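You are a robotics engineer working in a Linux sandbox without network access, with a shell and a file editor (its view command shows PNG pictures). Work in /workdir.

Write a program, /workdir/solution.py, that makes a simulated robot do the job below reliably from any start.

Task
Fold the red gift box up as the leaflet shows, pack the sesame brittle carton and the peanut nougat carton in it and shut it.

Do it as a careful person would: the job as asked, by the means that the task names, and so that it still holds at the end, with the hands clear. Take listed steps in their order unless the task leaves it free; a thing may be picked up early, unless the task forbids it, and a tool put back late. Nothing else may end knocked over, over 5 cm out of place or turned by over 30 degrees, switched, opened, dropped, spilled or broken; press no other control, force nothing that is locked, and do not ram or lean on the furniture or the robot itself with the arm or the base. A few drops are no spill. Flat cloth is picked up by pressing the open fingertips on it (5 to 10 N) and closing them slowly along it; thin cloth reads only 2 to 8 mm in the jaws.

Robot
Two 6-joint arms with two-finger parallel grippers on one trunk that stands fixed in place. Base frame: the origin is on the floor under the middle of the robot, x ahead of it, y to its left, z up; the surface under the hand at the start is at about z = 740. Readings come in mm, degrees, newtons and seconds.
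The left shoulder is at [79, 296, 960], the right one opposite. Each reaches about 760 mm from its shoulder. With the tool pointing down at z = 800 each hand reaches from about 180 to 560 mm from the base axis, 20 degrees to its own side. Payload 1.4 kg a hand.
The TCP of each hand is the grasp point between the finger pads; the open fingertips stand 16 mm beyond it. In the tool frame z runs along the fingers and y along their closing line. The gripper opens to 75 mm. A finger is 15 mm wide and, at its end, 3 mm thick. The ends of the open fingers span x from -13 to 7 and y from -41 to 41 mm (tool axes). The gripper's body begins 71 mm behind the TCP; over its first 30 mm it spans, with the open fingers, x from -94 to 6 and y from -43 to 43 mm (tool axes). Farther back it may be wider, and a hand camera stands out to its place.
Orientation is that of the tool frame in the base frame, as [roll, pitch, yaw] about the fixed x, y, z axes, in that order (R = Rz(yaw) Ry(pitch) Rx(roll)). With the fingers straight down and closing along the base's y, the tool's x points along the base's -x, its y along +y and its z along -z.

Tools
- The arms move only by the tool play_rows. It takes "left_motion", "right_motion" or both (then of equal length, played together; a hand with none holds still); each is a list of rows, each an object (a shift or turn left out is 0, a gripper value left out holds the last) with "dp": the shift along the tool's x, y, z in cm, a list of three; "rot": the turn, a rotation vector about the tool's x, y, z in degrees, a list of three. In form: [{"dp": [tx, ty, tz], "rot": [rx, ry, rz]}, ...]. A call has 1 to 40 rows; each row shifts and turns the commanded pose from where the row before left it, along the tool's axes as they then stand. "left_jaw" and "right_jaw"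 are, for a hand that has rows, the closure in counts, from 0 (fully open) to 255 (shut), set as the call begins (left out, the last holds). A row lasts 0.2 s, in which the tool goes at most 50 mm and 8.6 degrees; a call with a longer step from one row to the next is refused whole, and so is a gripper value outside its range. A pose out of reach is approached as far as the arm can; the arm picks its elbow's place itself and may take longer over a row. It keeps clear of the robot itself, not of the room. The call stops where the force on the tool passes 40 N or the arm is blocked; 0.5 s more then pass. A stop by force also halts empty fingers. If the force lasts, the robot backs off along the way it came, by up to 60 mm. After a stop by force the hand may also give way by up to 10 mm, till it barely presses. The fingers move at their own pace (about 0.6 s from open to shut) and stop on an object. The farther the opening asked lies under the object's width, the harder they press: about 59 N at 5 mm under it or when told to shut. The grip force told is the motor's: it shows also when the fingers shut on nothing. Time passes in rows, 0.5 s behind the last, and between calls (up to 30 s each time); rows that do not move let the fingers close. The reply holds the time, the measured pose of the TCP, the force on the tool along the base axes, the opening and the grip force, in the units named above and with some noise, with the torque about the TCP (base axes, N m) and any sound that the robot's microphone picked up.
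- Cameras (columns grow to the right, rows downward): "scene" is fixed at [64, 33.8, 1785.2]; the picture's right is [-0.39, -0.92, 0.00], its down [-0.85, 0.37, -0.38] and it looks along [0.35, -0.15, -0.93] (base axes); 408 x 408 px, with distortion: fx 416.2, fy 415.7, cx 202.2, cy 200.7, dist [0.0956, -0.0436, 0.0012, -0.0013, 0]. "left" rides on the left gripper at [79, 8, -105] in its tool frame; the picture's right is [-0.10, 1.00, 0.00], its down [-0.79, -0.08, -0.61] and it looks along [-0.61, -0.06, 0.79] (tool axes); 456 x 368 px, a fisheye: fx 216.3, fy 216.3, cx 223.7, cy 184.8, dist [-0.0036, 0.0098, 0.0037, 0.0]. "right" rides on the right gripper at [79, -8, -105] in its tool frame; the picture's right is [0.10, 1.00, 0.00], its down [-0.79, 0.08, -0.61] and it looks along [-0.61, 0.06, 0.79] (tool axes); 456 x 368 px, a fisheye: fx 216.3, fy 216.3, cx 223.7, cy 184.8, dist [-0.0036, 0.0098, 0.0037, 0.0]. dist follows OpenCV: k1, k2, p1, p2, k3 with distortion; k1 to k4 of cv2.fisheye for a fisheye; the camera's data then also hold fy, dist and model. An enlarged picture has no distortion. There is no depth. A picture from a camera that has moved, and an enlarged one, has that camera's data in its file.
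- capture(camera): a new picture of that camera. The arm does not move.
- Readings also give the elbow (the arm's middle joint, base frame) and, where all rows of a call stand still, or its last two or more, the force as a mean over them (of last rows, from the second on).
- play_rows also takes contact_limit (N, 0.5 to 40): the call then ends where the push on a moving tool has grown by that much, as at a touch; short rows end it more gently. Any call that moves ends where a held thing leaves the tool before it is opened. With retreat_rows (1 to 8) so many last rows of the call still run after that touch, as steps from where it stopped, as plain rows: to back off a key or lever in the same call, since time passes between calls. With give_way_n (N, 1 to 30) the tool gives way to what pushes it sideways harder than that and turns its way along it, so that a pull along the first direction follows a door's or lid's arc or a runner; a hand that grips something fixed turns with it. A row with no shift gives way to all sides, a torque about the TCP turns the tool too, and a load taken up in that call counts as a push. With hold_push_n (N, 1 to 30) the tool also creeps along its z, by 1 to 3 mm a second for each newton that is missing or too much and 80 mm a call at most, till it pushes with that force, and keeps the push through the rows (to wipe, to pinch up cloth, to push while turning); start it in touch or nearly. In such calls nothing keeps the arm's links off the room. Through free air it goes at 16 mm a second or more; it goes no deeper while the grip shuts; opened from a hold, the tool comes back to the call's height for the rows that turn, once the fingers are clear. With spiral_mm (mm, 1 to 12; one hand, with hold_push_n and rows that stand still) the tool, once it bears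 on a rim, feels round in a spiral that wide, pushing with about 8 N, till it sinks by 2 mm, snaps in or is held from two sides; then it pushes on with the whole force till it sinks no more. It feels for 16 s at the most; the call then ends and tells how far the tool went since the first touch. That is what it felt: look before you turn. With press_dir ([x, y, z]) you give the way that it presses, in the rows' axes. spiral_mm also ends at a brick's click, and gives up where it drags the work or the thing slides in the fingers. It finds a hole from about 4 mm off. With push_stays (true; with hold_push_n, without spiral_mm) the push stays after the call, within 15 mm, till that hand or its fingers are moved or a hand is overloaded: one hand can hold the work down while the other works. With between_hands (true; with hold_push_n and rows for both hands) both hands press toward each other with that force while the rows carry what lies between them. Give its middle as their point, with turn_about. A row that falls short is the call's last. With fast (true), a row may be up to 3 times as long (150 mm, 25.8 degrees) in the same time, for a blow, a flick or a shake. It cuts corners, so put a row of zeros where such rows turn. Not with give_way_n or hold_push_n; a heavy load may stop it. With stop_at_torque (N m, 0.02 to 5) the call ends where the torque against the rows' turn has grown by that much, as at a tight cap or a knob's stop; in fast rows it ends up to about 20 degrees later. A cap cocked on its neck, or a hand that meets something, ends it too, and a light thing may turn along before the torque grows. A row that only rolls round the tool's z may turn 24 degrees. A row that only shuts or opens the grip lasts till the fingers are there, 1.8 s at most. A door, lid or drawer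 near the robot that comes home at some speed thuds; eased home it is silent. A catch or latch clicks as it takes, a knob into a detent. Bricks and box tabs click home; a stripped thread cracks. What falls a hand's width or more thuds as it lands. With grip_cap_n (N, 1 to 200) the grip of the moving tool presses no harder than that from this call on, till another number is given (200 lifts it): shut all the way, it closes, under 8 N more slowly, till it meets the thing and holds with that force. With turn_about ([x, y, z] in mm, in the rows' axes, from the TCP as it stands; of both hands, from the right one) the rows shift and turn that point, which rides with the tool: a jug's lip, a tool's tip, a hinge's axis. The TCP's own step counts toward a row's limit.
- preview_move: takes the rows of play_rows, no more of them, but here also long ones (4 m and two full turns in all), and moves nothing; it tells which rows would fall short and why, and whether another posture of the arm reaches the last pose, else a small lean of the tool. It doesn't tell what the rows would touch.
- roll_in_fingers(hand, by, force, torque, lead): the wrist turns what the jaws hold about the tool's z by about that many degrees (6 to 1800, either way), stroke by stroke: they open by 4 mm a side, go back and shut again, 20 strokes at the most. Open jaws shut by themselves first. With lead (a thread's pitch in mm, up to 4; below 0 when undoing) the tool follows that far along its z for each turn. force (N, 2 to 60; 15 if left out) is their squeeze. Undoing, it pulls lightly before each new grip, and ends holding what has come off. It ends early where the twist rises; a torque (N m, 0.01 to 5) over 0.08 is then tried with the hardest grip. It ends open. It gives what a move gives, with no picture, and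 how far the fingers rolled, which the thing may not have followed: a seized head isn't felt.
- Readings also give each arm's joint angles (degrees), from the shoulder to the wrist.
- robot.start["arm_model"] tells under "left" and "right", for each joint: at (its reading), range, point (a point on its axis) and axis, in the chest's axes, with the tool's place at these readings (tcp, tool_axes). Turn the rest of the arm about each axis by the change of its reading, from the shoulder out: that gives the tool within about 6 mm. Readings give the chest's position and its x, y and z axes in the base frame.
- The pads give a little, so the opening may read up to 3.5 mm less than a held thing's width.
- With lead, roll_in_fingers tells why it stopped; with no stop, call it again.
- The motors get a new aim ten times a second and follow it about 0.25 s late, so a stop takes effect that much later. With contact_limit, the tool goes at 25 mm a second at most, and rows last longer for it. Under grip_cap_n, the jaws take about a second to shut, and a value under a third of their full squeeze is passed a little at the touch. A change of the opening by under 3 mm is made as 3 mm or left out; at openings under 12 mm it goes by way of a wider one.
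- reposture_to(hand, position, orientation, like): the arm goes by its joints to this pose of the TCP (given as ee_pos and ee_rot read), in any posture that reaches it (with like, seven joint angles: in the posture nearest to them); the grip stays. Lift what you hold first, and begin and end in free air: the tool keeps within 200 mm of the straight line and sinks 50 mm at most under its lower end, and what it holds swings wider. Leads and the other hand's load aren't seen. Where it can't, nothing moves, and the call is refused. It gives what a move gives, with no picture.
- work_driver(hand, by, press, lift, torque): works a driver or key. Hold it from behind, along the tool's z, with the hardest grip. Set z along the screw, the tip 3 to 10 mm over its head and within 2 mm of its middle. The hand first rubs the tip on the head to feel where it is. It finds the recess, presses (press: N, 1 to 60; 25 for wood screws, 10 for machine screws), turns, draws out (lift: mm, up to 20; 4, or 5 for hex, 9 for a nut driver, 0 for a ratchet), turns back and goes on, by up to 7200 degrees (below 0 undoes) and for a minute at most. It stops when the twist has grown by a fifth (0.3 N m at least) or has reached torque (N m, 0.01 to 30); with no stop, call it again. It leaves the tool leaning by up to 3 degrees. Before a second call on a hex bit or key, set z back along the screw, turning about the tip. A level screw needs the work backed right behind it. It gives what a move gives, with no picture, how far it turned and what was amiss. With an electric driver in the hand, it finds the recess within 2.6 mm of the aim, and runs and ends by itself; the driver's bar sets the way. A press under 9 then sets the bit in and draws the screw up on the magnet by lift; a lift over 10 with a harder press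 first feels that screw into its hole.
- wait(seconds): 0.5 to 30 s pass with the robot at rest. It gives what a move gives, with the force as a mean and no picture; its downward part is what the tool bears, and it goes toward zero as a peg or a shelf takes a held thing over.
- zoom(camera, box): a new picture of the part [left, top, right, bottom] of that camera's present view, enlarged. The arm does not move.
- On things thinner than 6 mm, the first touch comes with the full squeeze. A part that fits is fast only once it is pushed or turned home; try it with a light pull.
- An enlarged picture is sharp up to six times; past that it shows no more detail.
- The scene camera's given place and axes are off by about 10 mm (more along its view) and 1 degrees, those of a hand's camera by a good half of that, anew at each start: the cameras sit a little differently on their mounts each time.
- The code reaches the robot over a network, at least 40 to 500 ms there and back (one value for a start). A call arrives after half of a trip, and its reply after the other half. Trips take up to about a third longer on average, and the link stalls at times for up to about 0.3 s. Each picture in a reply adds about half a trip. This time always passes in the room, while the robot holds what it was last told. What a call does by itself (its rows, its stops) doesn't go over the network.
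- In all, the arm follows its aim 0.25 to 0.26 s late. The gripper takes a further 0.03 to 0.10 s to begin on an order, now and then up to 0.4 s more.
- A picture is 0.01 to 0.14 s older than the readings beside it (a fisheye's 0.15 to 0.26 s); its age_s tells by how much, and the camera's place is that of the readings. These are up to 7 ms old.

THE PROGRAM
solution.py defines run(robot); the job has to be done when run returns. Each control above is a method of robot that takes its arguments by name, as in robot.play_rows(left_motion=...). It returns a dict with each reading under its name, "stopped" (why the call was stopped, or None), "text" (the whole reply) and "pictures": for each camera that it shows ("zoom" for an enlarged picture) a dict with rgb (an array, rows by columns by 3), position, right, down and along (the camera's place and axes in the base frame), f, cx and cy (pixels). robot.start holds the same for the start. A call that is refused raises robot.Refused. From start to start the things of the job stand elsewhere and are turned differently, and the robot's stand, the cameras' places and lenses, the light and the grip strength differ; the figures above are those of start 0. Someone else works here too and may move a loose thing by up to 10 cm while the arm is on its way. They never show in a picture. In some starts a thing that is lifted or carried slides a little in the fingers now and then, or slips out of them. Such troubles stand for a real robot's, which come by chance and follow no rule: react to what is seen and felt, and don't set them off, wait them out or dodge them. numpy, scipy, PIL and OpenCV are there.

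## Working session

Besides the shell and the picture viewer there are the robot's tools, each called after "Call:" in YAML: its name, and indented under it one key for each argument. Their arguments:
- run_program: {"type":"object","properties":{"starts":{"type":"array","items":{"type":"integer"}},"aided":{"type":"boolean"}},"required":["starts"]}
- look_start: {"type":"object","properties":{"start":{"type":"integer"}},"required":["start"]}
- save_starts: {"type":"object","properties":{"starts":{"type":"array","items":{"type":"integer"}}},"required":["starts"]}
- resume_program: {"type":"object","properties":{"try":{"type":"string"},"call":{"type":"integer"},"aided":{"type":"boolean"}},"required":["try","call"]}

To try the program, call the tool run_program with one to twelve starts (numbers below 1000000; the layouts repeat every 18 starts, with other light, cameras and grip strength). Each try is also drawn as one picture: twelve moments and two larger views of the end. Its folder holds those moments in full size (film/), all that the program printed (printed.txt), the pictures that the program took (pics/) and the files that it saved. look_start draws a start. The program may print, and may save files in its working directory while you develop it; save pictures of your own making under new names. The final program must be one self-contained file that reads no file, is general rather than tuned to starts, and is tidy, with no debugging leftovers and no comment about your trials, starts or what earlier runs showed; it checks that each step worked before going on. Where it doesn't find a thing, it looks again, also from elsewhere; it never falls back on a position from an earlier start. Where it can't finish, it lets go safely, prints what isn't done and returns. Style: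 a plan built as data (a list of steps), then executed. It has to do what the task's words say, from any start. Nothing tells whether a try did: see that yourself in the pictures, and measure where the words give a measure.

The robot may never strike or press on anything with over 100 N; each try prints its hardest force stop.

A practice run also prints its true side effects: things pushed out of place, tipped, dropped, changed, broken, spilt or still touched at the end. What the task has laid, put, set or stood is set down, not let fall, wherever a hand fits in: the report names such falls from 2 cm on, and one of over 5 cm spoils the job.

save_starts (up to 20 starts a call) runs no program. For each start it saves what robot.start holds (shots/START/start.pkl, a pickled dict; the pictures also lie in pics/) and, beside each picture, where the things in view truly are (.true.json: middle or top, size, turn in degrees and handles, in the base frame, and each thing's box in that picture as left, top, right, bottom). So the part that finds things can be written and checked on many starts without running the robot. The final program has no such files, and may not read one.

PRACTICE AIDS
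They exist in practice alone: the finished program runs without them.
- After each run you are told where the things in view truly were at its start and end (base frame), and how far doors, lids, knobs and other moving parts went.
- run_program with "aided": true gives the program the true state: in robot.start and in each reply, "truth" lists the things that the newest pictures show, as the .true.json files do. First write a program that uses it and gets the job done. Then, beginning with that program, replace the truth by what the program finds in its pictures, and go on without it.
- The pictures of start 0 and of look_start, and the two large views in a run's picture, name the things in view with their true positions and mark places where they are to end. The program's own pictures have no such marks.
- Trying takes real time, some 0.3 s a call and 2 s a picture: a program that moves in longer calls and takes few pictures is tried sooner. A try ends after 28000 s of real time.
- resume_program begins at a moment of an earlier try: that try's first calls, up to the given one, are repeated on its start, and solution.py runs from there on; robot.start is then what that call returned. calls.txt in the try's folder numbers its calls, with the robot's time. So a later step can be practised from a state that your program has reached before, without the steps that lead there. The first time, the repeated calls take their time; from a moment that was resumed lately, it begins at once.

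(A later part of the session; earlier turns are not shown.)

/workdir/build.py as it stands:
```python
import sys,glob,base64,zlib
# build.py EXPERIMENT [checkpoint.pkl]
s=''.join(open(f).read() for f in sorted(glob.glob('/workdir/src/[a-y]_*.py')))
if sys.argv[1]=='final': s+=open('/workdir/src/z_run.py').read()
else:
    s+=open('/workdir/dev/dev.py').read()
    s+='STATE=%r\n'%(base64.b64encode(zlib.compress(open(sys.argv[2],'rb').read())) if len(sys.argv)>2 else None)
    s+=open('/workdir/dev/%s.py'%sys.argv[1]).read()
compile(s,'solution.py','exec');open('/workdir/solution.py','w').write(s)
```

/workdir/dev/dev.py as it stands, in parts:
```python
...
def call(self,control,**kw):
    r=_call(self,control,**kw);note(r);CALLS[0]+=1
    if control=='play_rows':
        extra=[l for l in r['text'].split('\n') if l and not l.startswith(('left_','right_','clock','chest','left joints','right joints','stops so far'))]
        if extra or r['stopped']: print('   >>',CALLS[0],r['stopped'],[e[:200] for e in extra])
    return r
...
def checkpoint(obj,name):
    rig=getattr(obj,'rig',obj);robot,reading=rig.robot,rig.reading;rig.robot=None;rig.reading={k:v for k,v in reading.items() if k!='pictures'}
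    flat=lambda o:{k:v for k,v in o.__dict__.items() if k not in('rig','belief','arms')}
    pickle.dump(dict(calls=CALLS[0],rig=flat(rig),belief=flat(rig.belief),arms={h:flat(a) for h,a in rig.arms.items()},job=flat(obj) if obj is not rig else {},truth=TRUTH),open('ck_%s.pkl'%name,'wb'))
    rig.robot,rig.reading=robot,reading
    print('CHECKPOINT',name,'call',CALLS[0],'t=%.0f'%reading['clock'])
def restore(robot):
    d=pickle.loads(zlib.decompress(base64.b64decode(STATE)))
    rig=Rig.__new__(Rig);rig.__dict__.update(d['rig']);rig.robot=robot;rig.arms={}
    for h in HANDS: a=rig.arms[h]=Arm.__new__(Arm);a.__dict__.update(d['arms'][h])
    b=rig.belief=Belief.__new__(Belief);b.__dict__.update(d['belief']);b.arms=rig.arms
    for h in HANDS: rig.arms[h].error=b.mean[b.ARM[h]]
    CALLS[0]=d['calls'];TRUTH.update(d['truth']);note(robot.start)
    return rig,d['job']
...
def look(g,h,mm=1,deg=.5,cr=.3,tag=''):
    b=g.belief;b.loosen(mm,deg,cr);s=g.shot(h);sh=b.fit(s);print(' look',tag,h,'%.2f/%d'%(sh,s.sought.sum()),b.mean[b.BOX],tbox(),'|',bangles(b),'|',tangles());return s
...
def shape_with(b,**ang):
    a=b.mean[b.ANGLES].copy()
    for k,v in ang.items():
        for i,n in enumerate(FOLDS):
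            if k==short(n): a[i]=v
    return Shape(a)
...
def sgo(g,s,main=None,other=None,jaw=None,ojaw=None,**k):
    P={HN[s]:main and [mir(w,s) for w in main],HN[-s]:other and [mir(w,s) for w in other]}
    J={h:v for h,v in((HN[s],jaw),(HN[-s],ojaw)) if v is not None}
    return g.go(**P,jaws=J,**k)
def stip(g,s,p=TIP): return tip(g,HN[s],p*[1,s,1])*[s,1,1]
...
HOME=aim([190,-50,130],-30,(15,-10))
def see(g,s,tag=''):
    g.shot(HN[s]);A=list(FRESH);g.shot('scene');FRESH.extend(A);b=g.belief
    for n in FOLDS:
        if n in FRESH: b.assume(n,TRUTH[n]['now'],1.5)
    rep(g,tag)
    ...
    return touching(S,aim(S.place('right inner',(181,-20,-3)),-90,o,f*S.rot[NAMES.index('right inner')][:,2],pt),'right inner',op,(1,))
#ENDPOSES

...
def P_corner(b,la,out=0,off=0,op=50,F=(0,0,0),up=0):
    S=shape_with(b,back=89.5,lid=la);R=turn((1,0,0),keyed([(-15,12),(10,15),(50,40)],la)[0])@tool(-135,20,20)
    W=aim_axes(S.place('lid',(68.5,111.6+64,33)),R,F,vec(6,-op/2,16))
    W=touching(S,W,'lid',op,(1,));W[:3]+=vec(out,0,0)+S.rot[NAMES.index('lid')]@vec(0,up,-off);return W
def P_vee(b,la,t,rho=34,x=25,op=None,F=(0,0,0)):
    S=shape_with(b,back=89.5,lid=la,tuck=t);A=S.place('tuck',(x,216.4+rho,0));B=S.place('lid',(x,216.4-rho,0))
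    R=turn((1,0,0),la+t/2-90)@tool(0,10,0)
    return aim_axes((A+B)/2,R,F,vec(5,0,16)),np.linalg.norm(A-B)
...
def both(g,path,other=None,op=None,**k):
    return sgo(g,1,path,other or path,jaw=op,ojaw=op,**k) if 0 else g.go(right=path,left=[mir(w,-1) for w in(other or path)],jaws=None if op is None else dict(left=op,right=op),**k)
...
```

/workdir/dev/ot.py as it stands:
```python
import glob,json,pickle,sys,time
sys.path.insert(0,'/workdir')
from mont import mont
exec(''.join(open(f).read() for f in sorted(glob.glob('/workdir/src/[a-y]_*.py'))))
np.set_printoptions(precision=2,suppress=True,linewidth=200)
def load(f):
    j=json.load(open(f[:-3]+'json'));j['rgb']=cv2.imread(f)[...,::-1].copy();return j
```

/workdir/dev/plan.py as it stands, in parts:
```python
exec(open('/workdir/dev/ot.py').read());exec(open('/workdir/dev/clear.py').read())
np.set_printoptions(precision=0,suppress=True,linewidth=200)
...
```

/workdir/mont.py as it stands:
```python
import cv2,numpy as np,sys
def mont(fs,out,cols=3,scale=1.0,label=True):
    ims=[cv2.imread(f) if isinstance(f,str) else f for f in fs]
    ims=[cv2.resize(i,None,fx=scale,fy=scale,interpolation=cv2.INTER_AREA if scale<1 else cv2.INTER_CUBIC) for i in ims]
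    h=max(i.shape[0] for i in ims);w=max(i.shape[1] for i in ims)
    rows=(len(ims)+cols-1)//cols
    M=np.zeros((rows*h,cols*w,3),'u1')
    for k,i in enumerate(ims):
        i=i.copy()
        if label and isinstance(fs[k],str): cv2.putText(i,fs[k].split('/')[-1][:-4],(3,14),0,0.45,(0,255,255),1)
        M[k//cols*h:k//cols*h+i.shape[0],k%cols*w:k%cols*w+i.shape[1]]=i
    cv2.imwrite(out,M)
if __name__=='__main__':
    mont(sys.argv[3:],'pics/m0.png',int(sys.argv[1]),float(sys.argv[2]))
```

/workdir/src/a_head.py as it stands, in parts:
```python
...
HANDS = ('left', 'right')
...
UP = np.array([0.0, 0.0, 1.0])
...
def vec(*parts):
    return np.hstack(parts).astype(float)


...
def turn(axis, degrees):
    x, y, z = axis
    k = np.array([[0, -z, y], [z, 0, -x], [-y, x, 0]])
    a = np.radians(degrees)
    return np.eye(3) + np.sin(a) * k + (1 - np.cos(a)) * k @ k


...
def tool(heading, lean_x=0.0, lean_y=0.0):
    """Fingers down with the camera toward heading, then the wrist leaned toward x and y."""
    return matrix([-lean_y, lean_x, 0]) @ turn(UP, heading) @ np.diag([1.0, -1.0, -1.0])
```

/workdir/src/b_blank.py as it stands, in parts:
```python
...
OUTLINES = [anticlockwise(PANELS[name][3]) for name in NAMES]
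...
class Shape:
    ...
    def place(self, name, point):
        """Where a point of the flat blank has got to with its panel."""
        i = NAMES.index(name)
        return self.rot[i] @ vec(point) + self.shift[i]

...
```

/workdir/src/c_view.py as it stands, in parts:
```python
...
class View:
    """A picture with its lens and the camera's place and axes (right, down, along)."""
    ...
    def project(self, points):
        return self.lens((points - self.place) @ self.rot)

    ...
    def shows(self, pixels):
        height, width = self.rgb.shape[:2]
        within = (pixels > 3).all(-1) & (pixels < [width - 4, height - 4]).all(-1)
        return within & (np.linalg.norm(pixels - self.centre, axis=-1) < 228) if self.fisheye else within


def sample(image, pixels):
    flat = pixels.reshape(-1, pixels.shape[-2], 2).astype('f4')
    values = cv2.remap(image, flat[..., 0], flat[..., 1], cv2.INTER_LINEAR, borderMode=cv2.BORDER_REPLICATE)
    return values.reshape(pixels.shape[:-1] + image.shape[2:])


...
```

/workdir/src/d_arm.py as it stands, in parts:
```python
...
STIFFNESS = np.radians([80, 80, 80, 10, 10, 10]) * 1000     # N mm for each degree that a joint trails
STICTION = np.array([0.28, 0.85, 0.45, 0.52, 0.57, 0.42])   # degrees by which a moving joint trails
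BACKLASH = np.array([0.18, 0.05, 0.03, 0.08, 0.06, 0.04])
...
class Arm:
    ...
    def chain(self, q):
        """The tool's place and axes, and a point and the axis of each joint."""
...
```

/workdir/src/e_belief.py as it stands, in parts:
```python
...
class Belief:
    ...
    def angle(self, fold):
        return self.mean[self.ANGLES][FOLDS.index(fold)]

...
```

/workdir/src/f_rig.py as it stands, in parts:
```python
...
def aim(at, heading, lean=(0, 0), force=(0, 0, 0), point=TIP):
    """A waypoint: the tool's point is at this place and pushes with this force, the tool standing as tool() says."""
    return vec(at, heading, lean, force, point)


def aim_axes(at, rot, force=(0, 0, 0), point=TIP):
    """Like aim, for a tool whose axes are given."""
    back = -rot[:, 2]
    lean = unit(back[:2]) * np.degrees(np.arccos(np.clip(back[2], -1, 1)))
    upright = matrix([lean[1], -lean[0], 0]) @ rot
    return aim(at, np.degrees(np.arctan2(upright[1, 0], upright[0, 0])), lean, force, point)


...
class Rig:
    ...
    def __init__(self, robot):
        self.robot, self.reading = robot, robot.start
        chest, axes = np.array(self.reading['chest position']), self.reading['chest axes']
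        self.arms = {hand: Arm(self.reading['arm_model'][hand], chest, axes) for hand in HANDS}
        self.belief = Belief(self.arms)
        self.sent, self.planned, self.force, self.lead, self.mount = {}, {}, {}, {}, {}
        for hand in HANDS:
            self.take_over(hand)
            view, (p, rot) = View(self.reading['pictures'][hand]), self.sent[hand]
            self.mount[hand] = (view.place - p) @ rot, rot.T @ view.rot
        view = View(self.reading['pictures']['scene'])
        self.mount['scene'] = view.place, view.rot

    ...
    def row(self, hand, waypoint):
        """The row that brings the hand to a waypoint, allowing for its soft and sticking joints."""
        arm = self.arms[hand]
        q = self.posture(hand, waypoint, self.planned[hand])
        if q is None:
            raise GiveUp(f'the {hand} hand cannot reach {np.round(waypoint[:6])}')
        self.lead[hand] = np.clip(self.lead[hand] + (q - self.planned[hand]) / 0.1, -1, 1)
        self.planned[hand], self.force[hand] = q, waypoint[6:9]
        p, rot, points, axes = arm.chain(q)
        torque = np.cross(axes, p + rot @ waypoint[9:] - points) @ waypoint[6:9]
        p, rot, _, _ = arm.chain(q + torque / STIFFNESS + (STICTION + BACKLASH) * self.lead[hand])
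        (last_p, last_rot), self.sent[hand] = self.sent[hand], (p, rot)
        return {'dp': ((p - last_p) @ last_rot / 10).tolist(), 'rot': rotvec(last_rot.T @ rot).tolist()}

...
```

```bash
cd /workdir; python3 - <<'E'
s=open('src/f_rig.py').read()
s=s.replace("""        p, rot, _, _ = arm.chain(q + torque / STIFFNESS + (STICTION + BACKLASH) * self.lead[hand])
""","""        q = q + torque / STIFFNESS + (STICTION + BACKLASH) * self.lead[hand]
        p, rot, _, _ = arm.chain(np.clip(q, *arm.limits.T))
""")
open('src/f_rig.py','w').write(s)
s=open('dev/dev.py').read()
s=s.replace("    CALLS[0]=d['calls'];","    for h in HANDS: rig.arms[h].limits=np.array(rig.arms[h].limits);rig.arms[h].limits+=(rig.arms[h].limits[1,1]>117.5)*np.array([1.,-1.])\n    CALLS[0]=d['calls'];")
open('dev/dev.py','w').write(s)
E
python3 build.py j2 runs/050*/ck_wings.pkl
```

```text
(no output)
```

Call:
resume_program:
  try: "050_start14"
  call: 387
  aided: true

```text
start 14: the program ran to its end; ended at 662 s after 56 calls; force stops 0; side effects: none; picture: runs/052_start14/film.png
truly, at the start (base frame, mm): red gift box middle [423.0, 9.0, 741.0], turned -83.0 degrees; sesame brittle carton middle [407.0, 272.0, 749.0], turned 161.0 degrees; red gift box inside top [427.0, 9.0, 742.0], turned -83.0 degrees; peanut nougat carton middle [515.0, 231.0, 749.0], turned -90.0 degrees; price ticket middle [436.0, -440.0, 768.0], turned -90.0 degrees; ticket rest middle [435.0, -440.0, 749.0], turned -90.0 degrees; catch cup middle [385.0, -549.0, 757.0], turned -82.0 degrees; wheel housing middle [515.0, -540.0, 783.0], turned -96.0 degrees; red gift box left inner wall middle [403.0, 177.0, 741.0], turned to 0.0 degrees (shut 90.0, open 0.0); red gift box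 left wall top middle [406.0, 147.0, 741.0], turned to 0.0 degrees (shut 90.0, open 0.0); red gift box left front ear middle [331.0, 98.0, 741.0], turned to -0.0 degrees (shut 90.0, open 0.0); red gift box left outer wall middle [410.0, 116.0, 741.0], turned to -0.0 degrees (shut 90.0, open 0.0); green lead middle [422.0, 440.0, 742.0]; dispenser stand middle [483.0, -680.0, 790.0], turned -90.0 degrees; red gift box left back ear middle [491.0, 117.0, 741.0], turned to 0.0 degrees (shut 90.0, open 0.0); red gift box front wall middle [342.0, -1.0, 741.0], turned to 0.0 degrees (shut 90.0, open 0.0)
truly, at the end (base frame, mm): red gift box middle [362.0, 3.0, 741.0], turned -75.0 degrees; sesame brittle carton middle [390.0, 12.0, 751.0], turned 104.0 degrees; red gift box inside top [366.0, 4.0, 742.0], turned -75.0 degrees; peanut nougat carton middle [339.0, -4.0, 751.0], turned -75.0 degrees; red gift box left lid wing middle [356.0, 85.0, 843.0], turned to 62.4 degrees (shut 90.0, open 0.0); red gift box right lid wing middle [399.0, -70.0, 843.0], turned to 62.0 degrees (shut 90.0, open 0.0); red gift box left wall top middle [342.0, 77.0, 799.0], turned to 87.5 degrees (shut 90.0, open 0.0); red gift box right wall top middle [382.0, -70.0, 799.0], turned to 88.7 degrees (shut 90.0, open 0.0); red gift box left outer wall middle [341.0, 79.0, 770.0], turned to 89.5 degrees (shut 90.0, open 0.0); red gift box left inner wall middle [342.0, 74.0, 771.0], turned to 91.8 degrees (shut 90.0, open 0.0); red gift box tuck flap middle [354.0, 1.0, 901.0], turned to 64.0 degrees (shut 90.0, open 0.0); red gift box right outer wall middle [383.0, -73.0, 770.0], turned to 89.5 degrees (shut 90.0, open 0.0); red gift box lid middle [396.0, 12.0, 848.0], turned to 17.9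 degrees (shut 90.0, open 0.0); red gift box back wall middle [413.0, 17.0, 770.0], turned to 91.3 degrees (shut 90.0, open 0.0); red gift box front wall middle [310.0, -11.0, 770.0], turned to 89.6 degrees (shut 90.0, open 0.0); ticket rest middle [435.0, -440.0, 749.0], turned -90.0 degrees
truly, parts that move: red gift box left inner wall turns from 90 (shut) to 0 (open) degrees: 0 at the start, 0 to 91.8 on the way, 91.8 at the end; red gift box left wall top turns from 90 (shut) to 0 (open) degrees: 0 at the start, 0 to 87.6 on the way, 87.5 at the end; red gift box left front ear turns from 90 (shut) to 0 (open) degrees: -0 at the start, -0 to 89.5 on the way, 89.5 at the end; red gift box left outer wall turns from 90 (shut) to 0 (open) degrees: -0 at the start, -0 to 89.5 on the way, 89.5 at the end; red gift box left back ear turns from 90 (shut) to 0 (open) degrees: 0 at the start, 0 to 89.5 on the way, 89.5 at the end; red gift box front wall turns from 90 (shut) to 0 (open) degrees: 0 at the start, 0 to 89.6 on the way, 89.6 at the end; red gift box right wall top turns from 90 (shut) to 0 (open) degrees: 89 at the start, 88.7 to 89 on the way, 88.7 at the end; red gift box left lid wing turns from 90 (shut) to 0 (open) degrees: 54.6 at the start, 54.6 to 100.1 on the way, 62.4 at the end
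pinched 1.1 t=596  lid=-19.1 lw=54.6 rw=56.4 ([386.0, -1.0, 741.0], -85.0, 0)
-10 30 t=599  lid=-10.3 tuck=27.5 lw=54.6 rw=56.4 ([386.0, -1.0, 741.0], -85.0, 0)
-18 60 t=601  lid=-17.8 tuck=57.9 lw=54.6 rw=56.4 ([386.0, -1.0, 741.0], -85.0, 0)
-30 90 t=603  lid=-30.8 lw=54.6 rw=56.4 ([386.0, -1.0, 741.0], -85.0, 0)
-42 112 t=604  lid=-42.4 tuck=112.1 lw=54.6 rw=45.0 ([386.0, -1.0, 741.0], -85.0, 0)
back t=628  lid=-5.4 tuck=62.2 lw=54.6 rw=49.3 ([385.0, -1.0, 741.0], -86.0, 0)
rest t=634  lid=-16.2 tuck=64.0 lw=54.6 rw=49.3 ([385.0, -1.0, 741.0], -86.0, 0)
 look  right 0.93/222 [385.7  -2.4 -86.1] ([385.0, -1.0, 741.0], -86.0, 0) | lid=-16.1(1.3) tuck=63.6(1.1) lw=54.6(1.5) rw=49.3(1.5) | lid=-16.2 tuck=64.0 lw=54.6 rw=49.3
 look  left 0.92/106 [385.2  -2.1 -86.1] ([385.0, -1.0, 741.0], -86.0, 0) | lid=-16.2(1.3) tuck=63.6(1.1) lw=54.6(1.5) rw=49.3(1.6) | lid=-16.2 tuck=64.0 lw=54.6 rw=49.3
CHECKPOINT tuck call 413 t=634
beside t=641  lid=-16.2 tuck=64.0 lw=54.6 rw=49.3 ([385.0, -1.0, 741.0], -86.0, 0)
(np.float64(-13.152894651412318), 18, 1) [ 85.   41.4 125.3] t=642  lid=-15.2 tuck=64.0 lw=62.8 rw=60.1 ([385.0, -1.0, 741.0], -86.0, 0)
(np.float64(-8.152894651412318), 8) [ 74.5  32.8 125.3] t=644  lid=-10.4 tuck=64.0 lw=84.0 rw=79.8 ([385.0, -1.0, 741.0], -86.0, 0)
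(0, 0) [ 66.8  22.1 122. ] t=646  lid=-4.3 tuck=64.0 lw=96.2 rw=93.2 ([382.0, -2.0, 741.0], -85.0, 0)
(15, 0) [ 65.8   5.3 111.3] t=648  lid=8.9 tuck=64.0 lw=96.8 rw=95.9 ([382.0, -2.0, 741.0], -85.0, 0)
(30, 0) [65.1 -6.3 99.3] t=649  lid=22.6 tuck=64.0 lw=96.9 rw=96.8 ([382.0, -2.0, 741.0], -85.0, 0)
(42, 0) [ 65.2 -12.6  87.8] t=651  lid=33.7 tuck=64.0 lw=98.1 rw=97.2 ([382.0, -2.0, 741.0], -85.0, 0)
(52, 0) [ 64.3 -16.7  76.1] t=652  lid=44.0 tuck=64.0 lw=100.1 rw=98.5 ([382.0, -2.0, 741.0], -85.0, 0)
rest t=661  lid=17.9 tuck=64.0 lw=62.4 rw=62.0 ([362.0, 3.0, 741.0], -75.0, 0)
 look  right 0.92/237 [362.5   2.1 -75.5] ([362.0, 3.0, 741.0], -75.0, 0) | lid=17.8(0.9) tuck=64.0(1.5) lw=62.4(1.5) rw=62.0(1.5) | lid=17.9 tuck=64.0 lw=62.4 rw=62.0
 look  left 0.93/229 [361.6   2.4 -75.2] ([362.0, 3.0, 741.0], -75.0, 0) | lid=18.0(0.6) tuck=64.0(1.6) lw=62.5(1.6) rw=62.0(1.5) | lid=17.9 tuck=64.0 lw=62.4 rw=62.0
CHECKPOINT enter call 443 t=661
```

```bash
cd /workdir; ls runs/052*/film; python3 mont.py 4 1 $(ls runs/052*/film/*.png | tail -4) $(ls runs/052*/pics/*.png | tail -8 | head -4)
```

```text
00_591s.png
01_599s.png
02_601s.png
03_605s.png
04_628s.png
05_641s.png
06_643s.png
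07_646s.png
08_648s.png
09_651s.png
10_653s.png
11_662s.png
```

View /workdir/pics/m0.png

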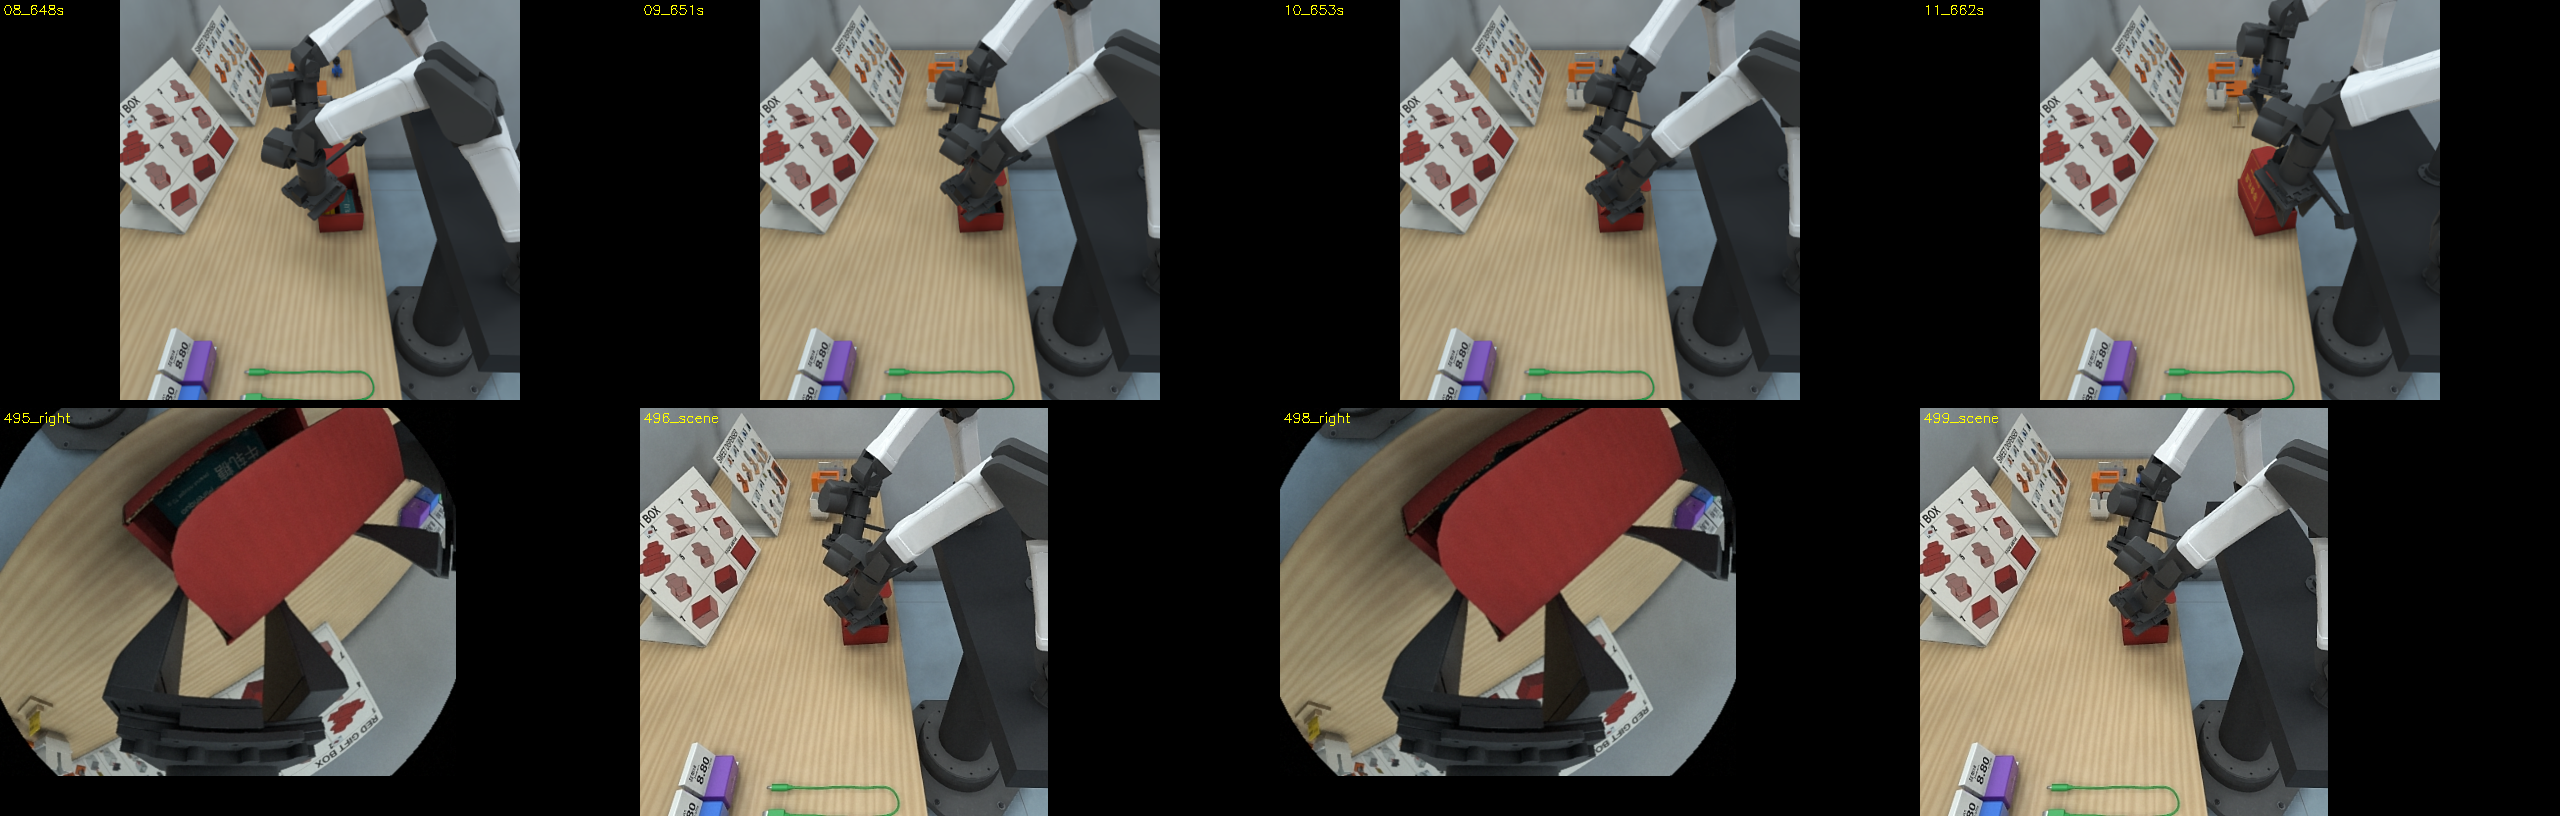

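```bash
cd /workdir; cat > dev/j3.py <<'E'
def run(robot):
    g,_=restore(robot);b=g.belief
    la=b.angle('lid');C=lambda *a,**k:P_corner(b,*a,**k)
    both(g,[C(la,75,8,up=25),C(la,42,8),C(la,30,4)],op=50,speed=80,rest=1)
    both(g,[C(*a,F=(-.3 if a[1]>10 else -.7,-.5,-.5)) for a in((la+3,18,1),(la+8,8),(0,0),(15,0),(30,0))]+[C(a,0,up=4,F=(-.6,-.6,-1)) for a in(45,58)],speed=50,rest=1);see(g,1,'down %s'%stip(g,1,vec(6,-25,16)));checkpoint(g,'down')
    for o,f in((6,0),(12,0),(12,4),(12,10),(20,25)):
        both(g,[C(58,o,f,up=4,F=(0,0,-.7*(f==0)))],speed=40,rest=2);see(g,1,'out %d %d'%(o,f))
    both(g,[C(58,100,25,up=4),HOME+vec(10,0,30,np.zeros(9))],speed=60,rest=1);see(g,1,'rest');look(g,'right',4,2);checkpoint(g,'enter')
E
python3 build.py j3 runs/052*/ck_tuck.pkl
```

```text
(no output)
```

Call:
resume_program:
  try: "052_start14"
  call: 413
  aided: true

```text
start 14: the program ran to its end; ended at 661 s after 23 calls; force stops 0; side effects: none; picture: runs/053_start14/film.png
truly, at the start (base frame, mm): red gift box middle [423.0, 9.0, 741.0], turned -83.0 degrees; sesame brittle carton middle [407.0, 272.0, 749.0], turned 161.0 degrees; red gift box inside top [427.0, 9.0, 742.0], turned -83.0 degrees; peanut nougat carton middle [515.0, 231.0, 749.0], turned -90.0 degrees; price ticket middle [436.0, -440.0, 768.0], turned -90.0 degrees; ticket rest middle [435.0, -440.0, 749.0], turned -90.0 degrees; catch cup middle [385.0, -549.0, 757.0], turned -82.0 degrees; wheel housing middle [515.0, -540.0, 783.0], turned -96.0 degrees; red gift box left inner wall middle [403.0, 177.0, 741.0], turned to 0.0 degrees (shut 90.0, open 0.0); red gift box left wall top middle [406.0, 147.0, 741.0], turned to 0.0 degrees (shut 90.0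, open 0.0); red gift box left front ear middle [331.0, 98.0, 741.0], turned to -0.0 degrees (shut 90.0, open 0.0); red gift box left outer wall middle [410.0, 116.0, 741.0], turned to -0.0 degrees (shut 90.0, open 0.0); green lead middle [422.0, 440.0, 742.0]; dispenser stand middle [483.0, -680.0, 790.0], turned -90.0 degrees; red gift box left back ear middle [491.0, 117.0, 741.0], turned to 0.0 degrees (shut 90.0, open 0.0); red gift box front wall middle [342.0, -1.0, 741.0], turned to 0.0 degrees (shut 90.0, open 0.0)
truly, at the end (base frame, mm): sesame brittle carton middle [409.0, 3.0, 751.0], turned 93.0 degrees; red gift box inside top [383.0, 0.0, 742.0], turned -85.0 degrees; peanut nougat carton middle [356.0, -3.0, 751.0], turned -85.0 degrees; red gift box left lid wing middle [376.0, 71.0, 829.0], turned to 86.8 degrees (shut 90.0, open 0.0); red gift box right lid wing middle [388.0, -71.0, 829.0], turned to 86.6 degrees (shut 90.0, open 0.0); red gift box left wall top middle [373.0, 75.0, 799.0], turned to 87.5 degrees (shut 90.0, open 0.0); red gift box right wall top middle [385.0, -77.0, 799.0], turned to 88.7 degrees (shut 90.0, open 0.0); red gift box left outer wall middle [373.0, 78.0, 770.0], turned to 89.5 degrees (shut 90.0, open 0.0); red gift box left inner wall middle [373.0, 72.0, 771.0], turned to 91.8 degrees (shut 90.0, open 0.0); red gift box right outer wall middle [386.0, -79.0, 770.0], turned to 89.5 degrees (shut 90.0, open 0.0); red gift box right inner wall middle [385.0, -74.0, 771.0], turned to 90.7 degrees (shut 90.0, open 0.0); red gift box tuck flap middle [343.0, -4.0, 878.0], turned to 64.0 degrees (shut 90.0, open 0.0); red gift box lid middle [400.0, 1.0, 841.0], turned to 35.4 degrees (shut 90.0, open 0.0); red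 gift box front wall middle [326.0, -5.0, 770.0], turned to 89.6 degrees (shut 90.0, open 0.0); red gift box back wall middle [432.0, 4.0, 770.0], turned to 91.3 degrees (shut 90.0, open 0.0); ticket rest middle [435.0, -440.0, 749.0], turned -90.0 degrees
truly, parts that move: red gift box left inner wall turns from 90 (shut) to 0 (open) degrees: 0 at the start, 0 to 91.8 on the way, 91.8 at the end; red gift box left wall top turns from 90 (shut) to 0 (open) degrees: 0 at the start, 0 to 87.6 on the way, 87.5 at the end; red gift box left front ear turns from 90 (shut) to 0 (open) degrees: -0 at the start, -0 to 89.5 on the way, 89.5 at the end; red gift box left outer wall turns from 90 (shut) to 0 (open) degrees: -0 at the start, -0 to 89.5 on the way, 89.5 at the end; red gift box left back ear turns from 90 (shut) to 0 (open) degrees: 0 at the start, 0 to 0 on the way, 0 at the end; red gift box front wall turns from 90 (shut) to 0 (open) degrees: 0 at the start, 0 to 89.6 on the way, 89.6 at the end; red gift box right wall top turns from 90 (shut) to 0 (open) degrees: 89 at the start, 88.7 to 89 on the way, 88.7 at the end; red gift box left lid wing turns from 90 (shut) to 0 (open) degrees: 54.6 at the start, 54.6 to 96.3 on the way, 86.8 at the end
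down [ 68.2 -23.4  67.8] t=644  lid=54.8 tuck=64.0 lw=96.3 ([380.0, -1.0, 741.0], -85.0, 0)
CHECKPOINT down call 417 t=644
out 6 0 t=646  lid=53.9 tuck=64.0 ([380.0, -1.0, 741.0], -85.0, 0)
out 12 0 t=648  lid=51.5 tuck=64.0 ([380.0, -1.0, 741.0], -85.0, 0)
out 12 4 t=650  lid=48.8 tuck=64.0 ([379.0, -1.0, 741.0], -85.0, 0)
out 12 10 t=652  lid=42.1 tuck=64.0 ([379.0, -1.0, 741.0], -85.0, 0)
out 20 25 t=654  lid=35.4 tuck=64.0 lw=86.8 rw=86.6 ([379.0, -1.0, 741.0], -85.0, 0)
rest t=660  lid=35.4 tuck=64.0 lw=86.8 rw=86.6 ([379.0, -1.0, 741.0], -85.0, 0)
 look  right 0.91/256 [380.7  -1.5 -86.9] ([379.0, -1.0, 741.0], -85.0, 0) | lid=36.0(0.8) tuck=64.0(1.5) lw=86.8(1.5) rw=86.6(1.5) | lid=35.4 tuck=64.0 lw=86.8 rw=86.6
CHECKPOINT enter call 436 t=660
```

```bash
cd /workdir; python3 - <<'E'
s=open('dev/dev.py').read()
a=s.index('def P_vee');c=s.index('#ENDPOSES',a)
s=s[:a]+'''def P_vee(b,la,t,rho=32,x=25,lean=None,F=(0,0,0),extra=0):
    S=shape_with(b,back=89.5,lid=la,tuck=t);A=S.place('tuck',(x,216.4+rho,0));B=S.place('lid',(x,216.4-rho,0));op=np.linalg.norm(A-B)+extra
    R=turn((1,0,0),la+t/2-90 if lean is None else lean)@tool(0,8,0)
    return aim_axes(A,R,F,vec(5,op/2,16)),op
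'''+s[c:]
open('dev/dev.py','w').write(s)
E
cat > dev/j4.py <<'E'
def run(robot):
    g,_=restore(robot);b=g.belief;la=b.angle('lid');t=b.angle('tuck')
    V=lambda *a,**k:P_vee(b,*a,**k)
    A=[V(l,t,lean=-4)[0] for l in(la-14,la,44,54)];op=V(54,t)[1];u=A[0].copy();u[0]+=90;u[2]+=10
    sgo(g,1,[u,A[0]],jaw=op,speed=100);sgo(g,1,A[1:],speed=50,rest=1);see(g,1,'on %s %s'%(stip(g,1,A[-1][9:]),A[-1][:3]))
    for l,t in((54,80),(54,95),(54,106),(54,116),(62,116),(69,114)):
        w,op=V(l,t);sgo(g,1,[w],jaw=op,speed=40,rest=1);see(g,1,'%d %d op %.0f %.1f %s %s'%(l,t,op,g.reading['right_opening'],stip(g,1,w[9:]),w[:3]))
    checkpoint(g,'tucked')
    S=lambda l:shape_with(b,back=89.5,lid=l)
    L=lambda l,f=0,up=0,op=75:aim(S(l).place('lid',(15,216.4-32,-up)),0,(8,-25),(0,0,-f),vec(5,-op/2,16))
    w=L(69);sgo(g,1,[L(69,op=op)],jaw=op+6,rest=2);see(g,1,'opened')
    L=lambda l,f=0,up=0,op=op+6:aim(S(l).place('lid',(15,216.4-32,-up)),0,(8,0),(0,0,-f),vec(5,-op/2,16))
    sgo(g,1,[L(69)],rest=2);see(g,1,'level')
    sgo(g,1,[L(80,1),L(88,2)],speed=30,rest=2);see(g,1,'pressed')
    sgo(g,1,[L(88,0,40),HOME],rest=2);see(g,1,'rest');g.call('wait',seconds=30);see(g,1,'later')
E
python3 build.py j4 runs/053*/ck_enter.pkl
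```

```text
(no output)
```

Call:
resume_program:
  try: "053_start14"
  call: 436
  aided: true

```text
start 14: the program ran to its end; ended at 719 s after 37 calls; force stops 0; side effects: none; picture: runs/054_start14/film.png
truly, at the start (base frame, mm): red gift box middle [423.0, 9.0, 741.0], turned -83.0 degrees; sesame brittle carton middle [407.0, 272.0, 749.0], turned 161.0 degrees; red gift box inside top [427.0, 9.0, 742.0], turned -83.0 degrees; peanut nougat carton middle [515.0, 231.0, 749.0], turned -90.0 degrees; price ticket middle [436.0, -440.0, 768.0], turned -90.0 degrees; ticket rest middle [435.0, -440.0, 749.0], turned -90.0 degrees; catch cup middle [385.0, -549.0, 757.0], turned -82.0 degrees; wheel housing middle [515.0, -540.0, 783.0], turned -96.0 degrees; red gift box left inner wall middle [403.0, 177.0, 741.0], turned to 0.0 degrees (shut 90.0, open 0.0); red gift box left wall top middle [406.0, 147.0, 741.0], turned to 0.0 degrees (shut 90.0, open 0.0); red gift box left front ear middle [331.0, 98.0, 741.0], turned to -0.0 degrees (shut 90.0, open 0.0); red gift box left outer wall middle [410.0, 116.0, 741.0], turned to -0.0 degrees (shut 90.0, open 0.0); green lead middle [422.0, 440.0, 742.0]; dispenser stand middle [483.0, -680.0, 790.0], turned -90.0 degrees; red gift box left back ear middle [491.0, 117.0, 741.0], turned to 0.0 degrees (shut 90.0, open 0.0); red gift box front wall middle [342.0, -1.0, 741.0], turned to 0.0 degrees (shut 90.0, open 0.0)
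truly, at the end (base frame, mm): sesame brittle carton middle [417.0, 5.0, 751.0], turned 95.0 degrees; red gift box right wall top middle [395.0, -75.0, 799.0], turned to 88.7 degrees (shut 90.0, open 0.0); red gift box left wall top middle [378.0, 77.0, 799.0], turned to 87.5 degrees (shut 90.0, open 0.0); red gift box right lid wing middle [393.0, -69.0, 778.0], turned to 88.9 degrees (shut 90.0, open 0.0); red gift box right outer wall middle [395.0, -77.0, 770.0], turned to 89.5 degrees (shut 90.0, open 0.0); red gift box right inner wall middle [395.0, -72.0, 771.0], turned to 90.6 degrees (shut 90.0, open 0.0); red gift box left lid wing middle [377.0, 71.0, 778.0], turned to 88.9 degrees (shut 90.0, open 0.0); red gift box left outer wall middle [377.0, 79.0, 770.0], turned to 89.5 degrees (shut 90.0, open 0.0); red gift box lid middle [386.0, 1.0, 800.0], turned to 88.1 degrees (shut 90.0, open 0.0); red gift box front wall middle [333.0, -5.0, 770.0], turned to 89.2 degrees (shut 90.0, open 0.0); red gift box back wall middle [439.0, 7.0, 770.0], turned to 91.2 degrees (shut 90.0, open 0.0); ticket rest middle [435.0, -440.0, 749.0], turned -90.0 degrees; green lead middle [422.0, 440.0, 742.0]; green round plug middle [542.0, 418.0, 746.0], turned -90.0 degrees; catch cup middle [385.0, -549.0, 757.0], turned -82.0 degrees; green flat plug middle [541.0, 462.0, 745.0], turned -90.0 degrees
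truly, parts that move: red gift box left inner wall turns from 90 (shut) to 0 (open) degrees: 0 at the start, 0 to 91.8 on the way, 91.8 at the end; red gift box left wall top turns from 90 (shut) to 0 (open) degrees: 0 at the start, 0 to 87.5 on the way, 87.5 at the end; red gift box left front ear turns from 90 (shut) to 0 (open) degrees: -0 at the start, -0 to -0 on the way, -0 at the end; red gift box left outer wall turns from 90 (shut) to 0 (open) degrees: -0 at the start, -0 to 89.5 on the way, 89.5 at the end; red gift box left back ear turns from 90 (shut) to 0 (open) degrees: 0 at the start, 0 to 0 on the way, 0 at the end; red gift box front wall turns from 90 (shut) to 0 (open) degrees: 0 at the start, 0 to 90.3 on the way, 89.2 at the end; red gift box left lid wing turns from 90 (shut) to 0 (open) degrees: 54.6 at the start, 54.6 to 96.3 on the way, 88.9 at the end; red gift box right lid wing turns from 90 (shut) to 0 (open) degrees: 49.3 at the start, 49.3 to 91.1 on the way, 88.9 at the end
on [ 25.1 -58.  108.9] [ 25.  -59.  107.2] t=666  lid=49.3 tuck=71.4 ([379.0, -1.0, 741.0], -85.0, 0)
54 80 op 50 50.2 [ 24.9 -54.8 101.6] [ 25.  -54.   99.8] t=668  lid=52.3 tuck=80.6 ([379.0, -1.0, 741.0], -85.0, 0)
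54 95 op 44 44.3 [ 25.4 -50.5  97.5] [ 25.  -47.6  94.4] t=670  lid=53.6 ([380.0, -1.0, 741.0], -85.0, 0)
54 106 op 40 40.1 [ 25.6 -45.7  93.8] [ 25.  -42.2  91.5] t=671  lid=54.0 tuck=98.4 ([381.0, 0.0, 741.0], -84.0, 0)
54 116 op 35 35.3 [ 26.2 -40.5  91.7] [ 25.  -36.9  89.9] t=673  lid=54.6 tuck=103.8 ([383.0, 0.0, 741.0], -84.0, 0)
62 116 op 35 35.3 [ 25.6 -41.4  81.4] [ 25.  -40.3  77. ] t=675  lid=59.7 tuck=105.0 ([385.0, 0.0, 741.0], -84.0, 0)
69 114 op 36 35.3 [ 25.3 -42.2  67.6] [ 25.  -42.9  65.3] t=677  lid=68.4 tuck=104.1 ([386.0, 1.0, 741.0], -83.0, 0)
CHECKPOINT tucked call 458 t=677
opened t=678  lid=69.4 tuck=103.6 ([386.0, 1.0, 741.0], -83.0, 0)
level t=681  lid=69.4 tuck=103.6 ([386.0, 1.0, 741.0], -83.0, 0)
pressed t=684   ([386.0, 1.0, 741.0], -83.0, 0)
rest t=687   ([386.0, 1.0, 741.0], -83.0, 0)
later t=718   ([386.0, 1.0, 741.0], -83.0, 0)
```

```bash
cd /workdir; python3 mont.py 4 1 $(ls runs/054*/pics/*right.png | sed -n '1p;5p;7p;10p') $(ls runs/054*/pics/*.png | tail -2) $(ls runs/054*/film/*.png | tail -2); ls runs/054*/film
```

```text
00_635s.png
01_666s.png
02_668s.png
03_672s.png
04_673s.png
05_675s.png
06_677s.png
07_679s.png
08_682s.png
09_688s.png
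10_719s.png
11_719s.png
```

View /workdir/pics/m0.png

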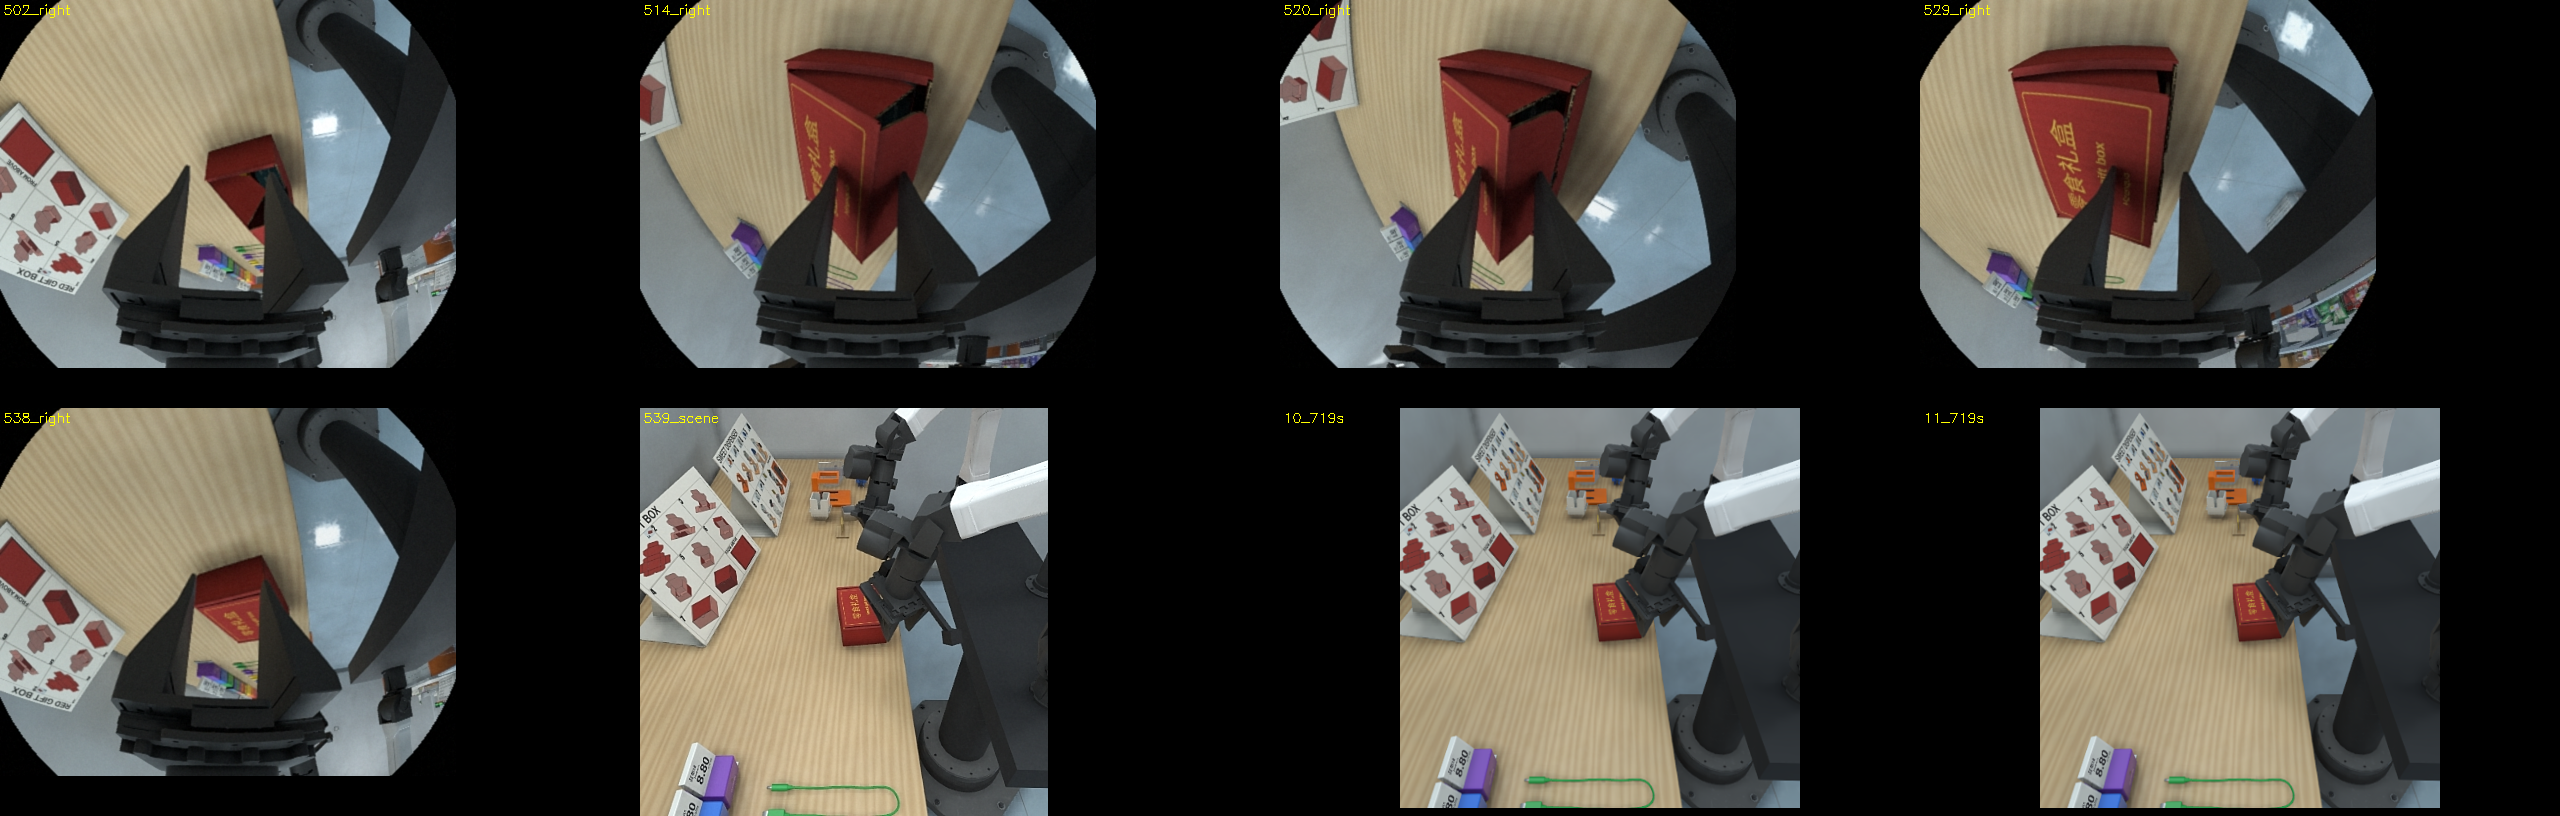

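```bash
cd /workdir; cat > /tmp/t2.py <<'E'
exec(open('/workdir/dev/ot.py').read())
ims=[]
for k in range(18):
    st=pickle.load(open(f'shots/{k}/start.pkl','rb'));T={}
    for c in('scene','left','right'):
        t=json.load(open(f'shots/{k}/pics/000_{c}.true.json'))
        for x in (t if isinstance(t,list) else t.get('things',t)): T[x['name']]=x
    v=View(st['pictures']['scene']);X,Y=np.meshgrid(np.arange(800,50,-3.),np.arange(700,-650,-3.),indexing='ij')
    px=v.project(np.stack([X,Y,0*X+740],-1));im=np.ascontiguousarray(sample(v.rgb,px)[...,::-1]);im[~v.shows(px)]=0
    P=lambda p:np.round(np.c_[(700-p[:,1])/3,(800-p[:,0])/3]).astype('i4')
    for n,t in T.items():
        if 'size' in t and 'centre' in t and n!='red gift box':
            s=vec(t['size'])[:2]/2;R=turn(UP,t['yaw'])[:2,:2];cv2.polylines(im,[P((vec([-1,-1,1,-1,1,1,-1,1]).reshape(4,2)*s)@R.T+t['centre'][:2])],True,(255,0,0),1)
        if 'corners' in t: cv2.polylines(im,[P(np.array(t['corners']))],True,(0,255,0),1)
    t=T.get('red gift box')
    if t:
        for O in OUTLINES: cv2.polylines(im,[P(O@turn(UP,t['yaw'])[:2,:2].T+t['centre'][:2])],True,(255,255,255),1)
    cv2.putText(im,str(k),(3,18),0,.6,(0,255,255),2);ims.append(im)
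mont(ims,'pics/m0.png',4)
E
python3 /tmp/t2.py
```

```text
(no output)
```

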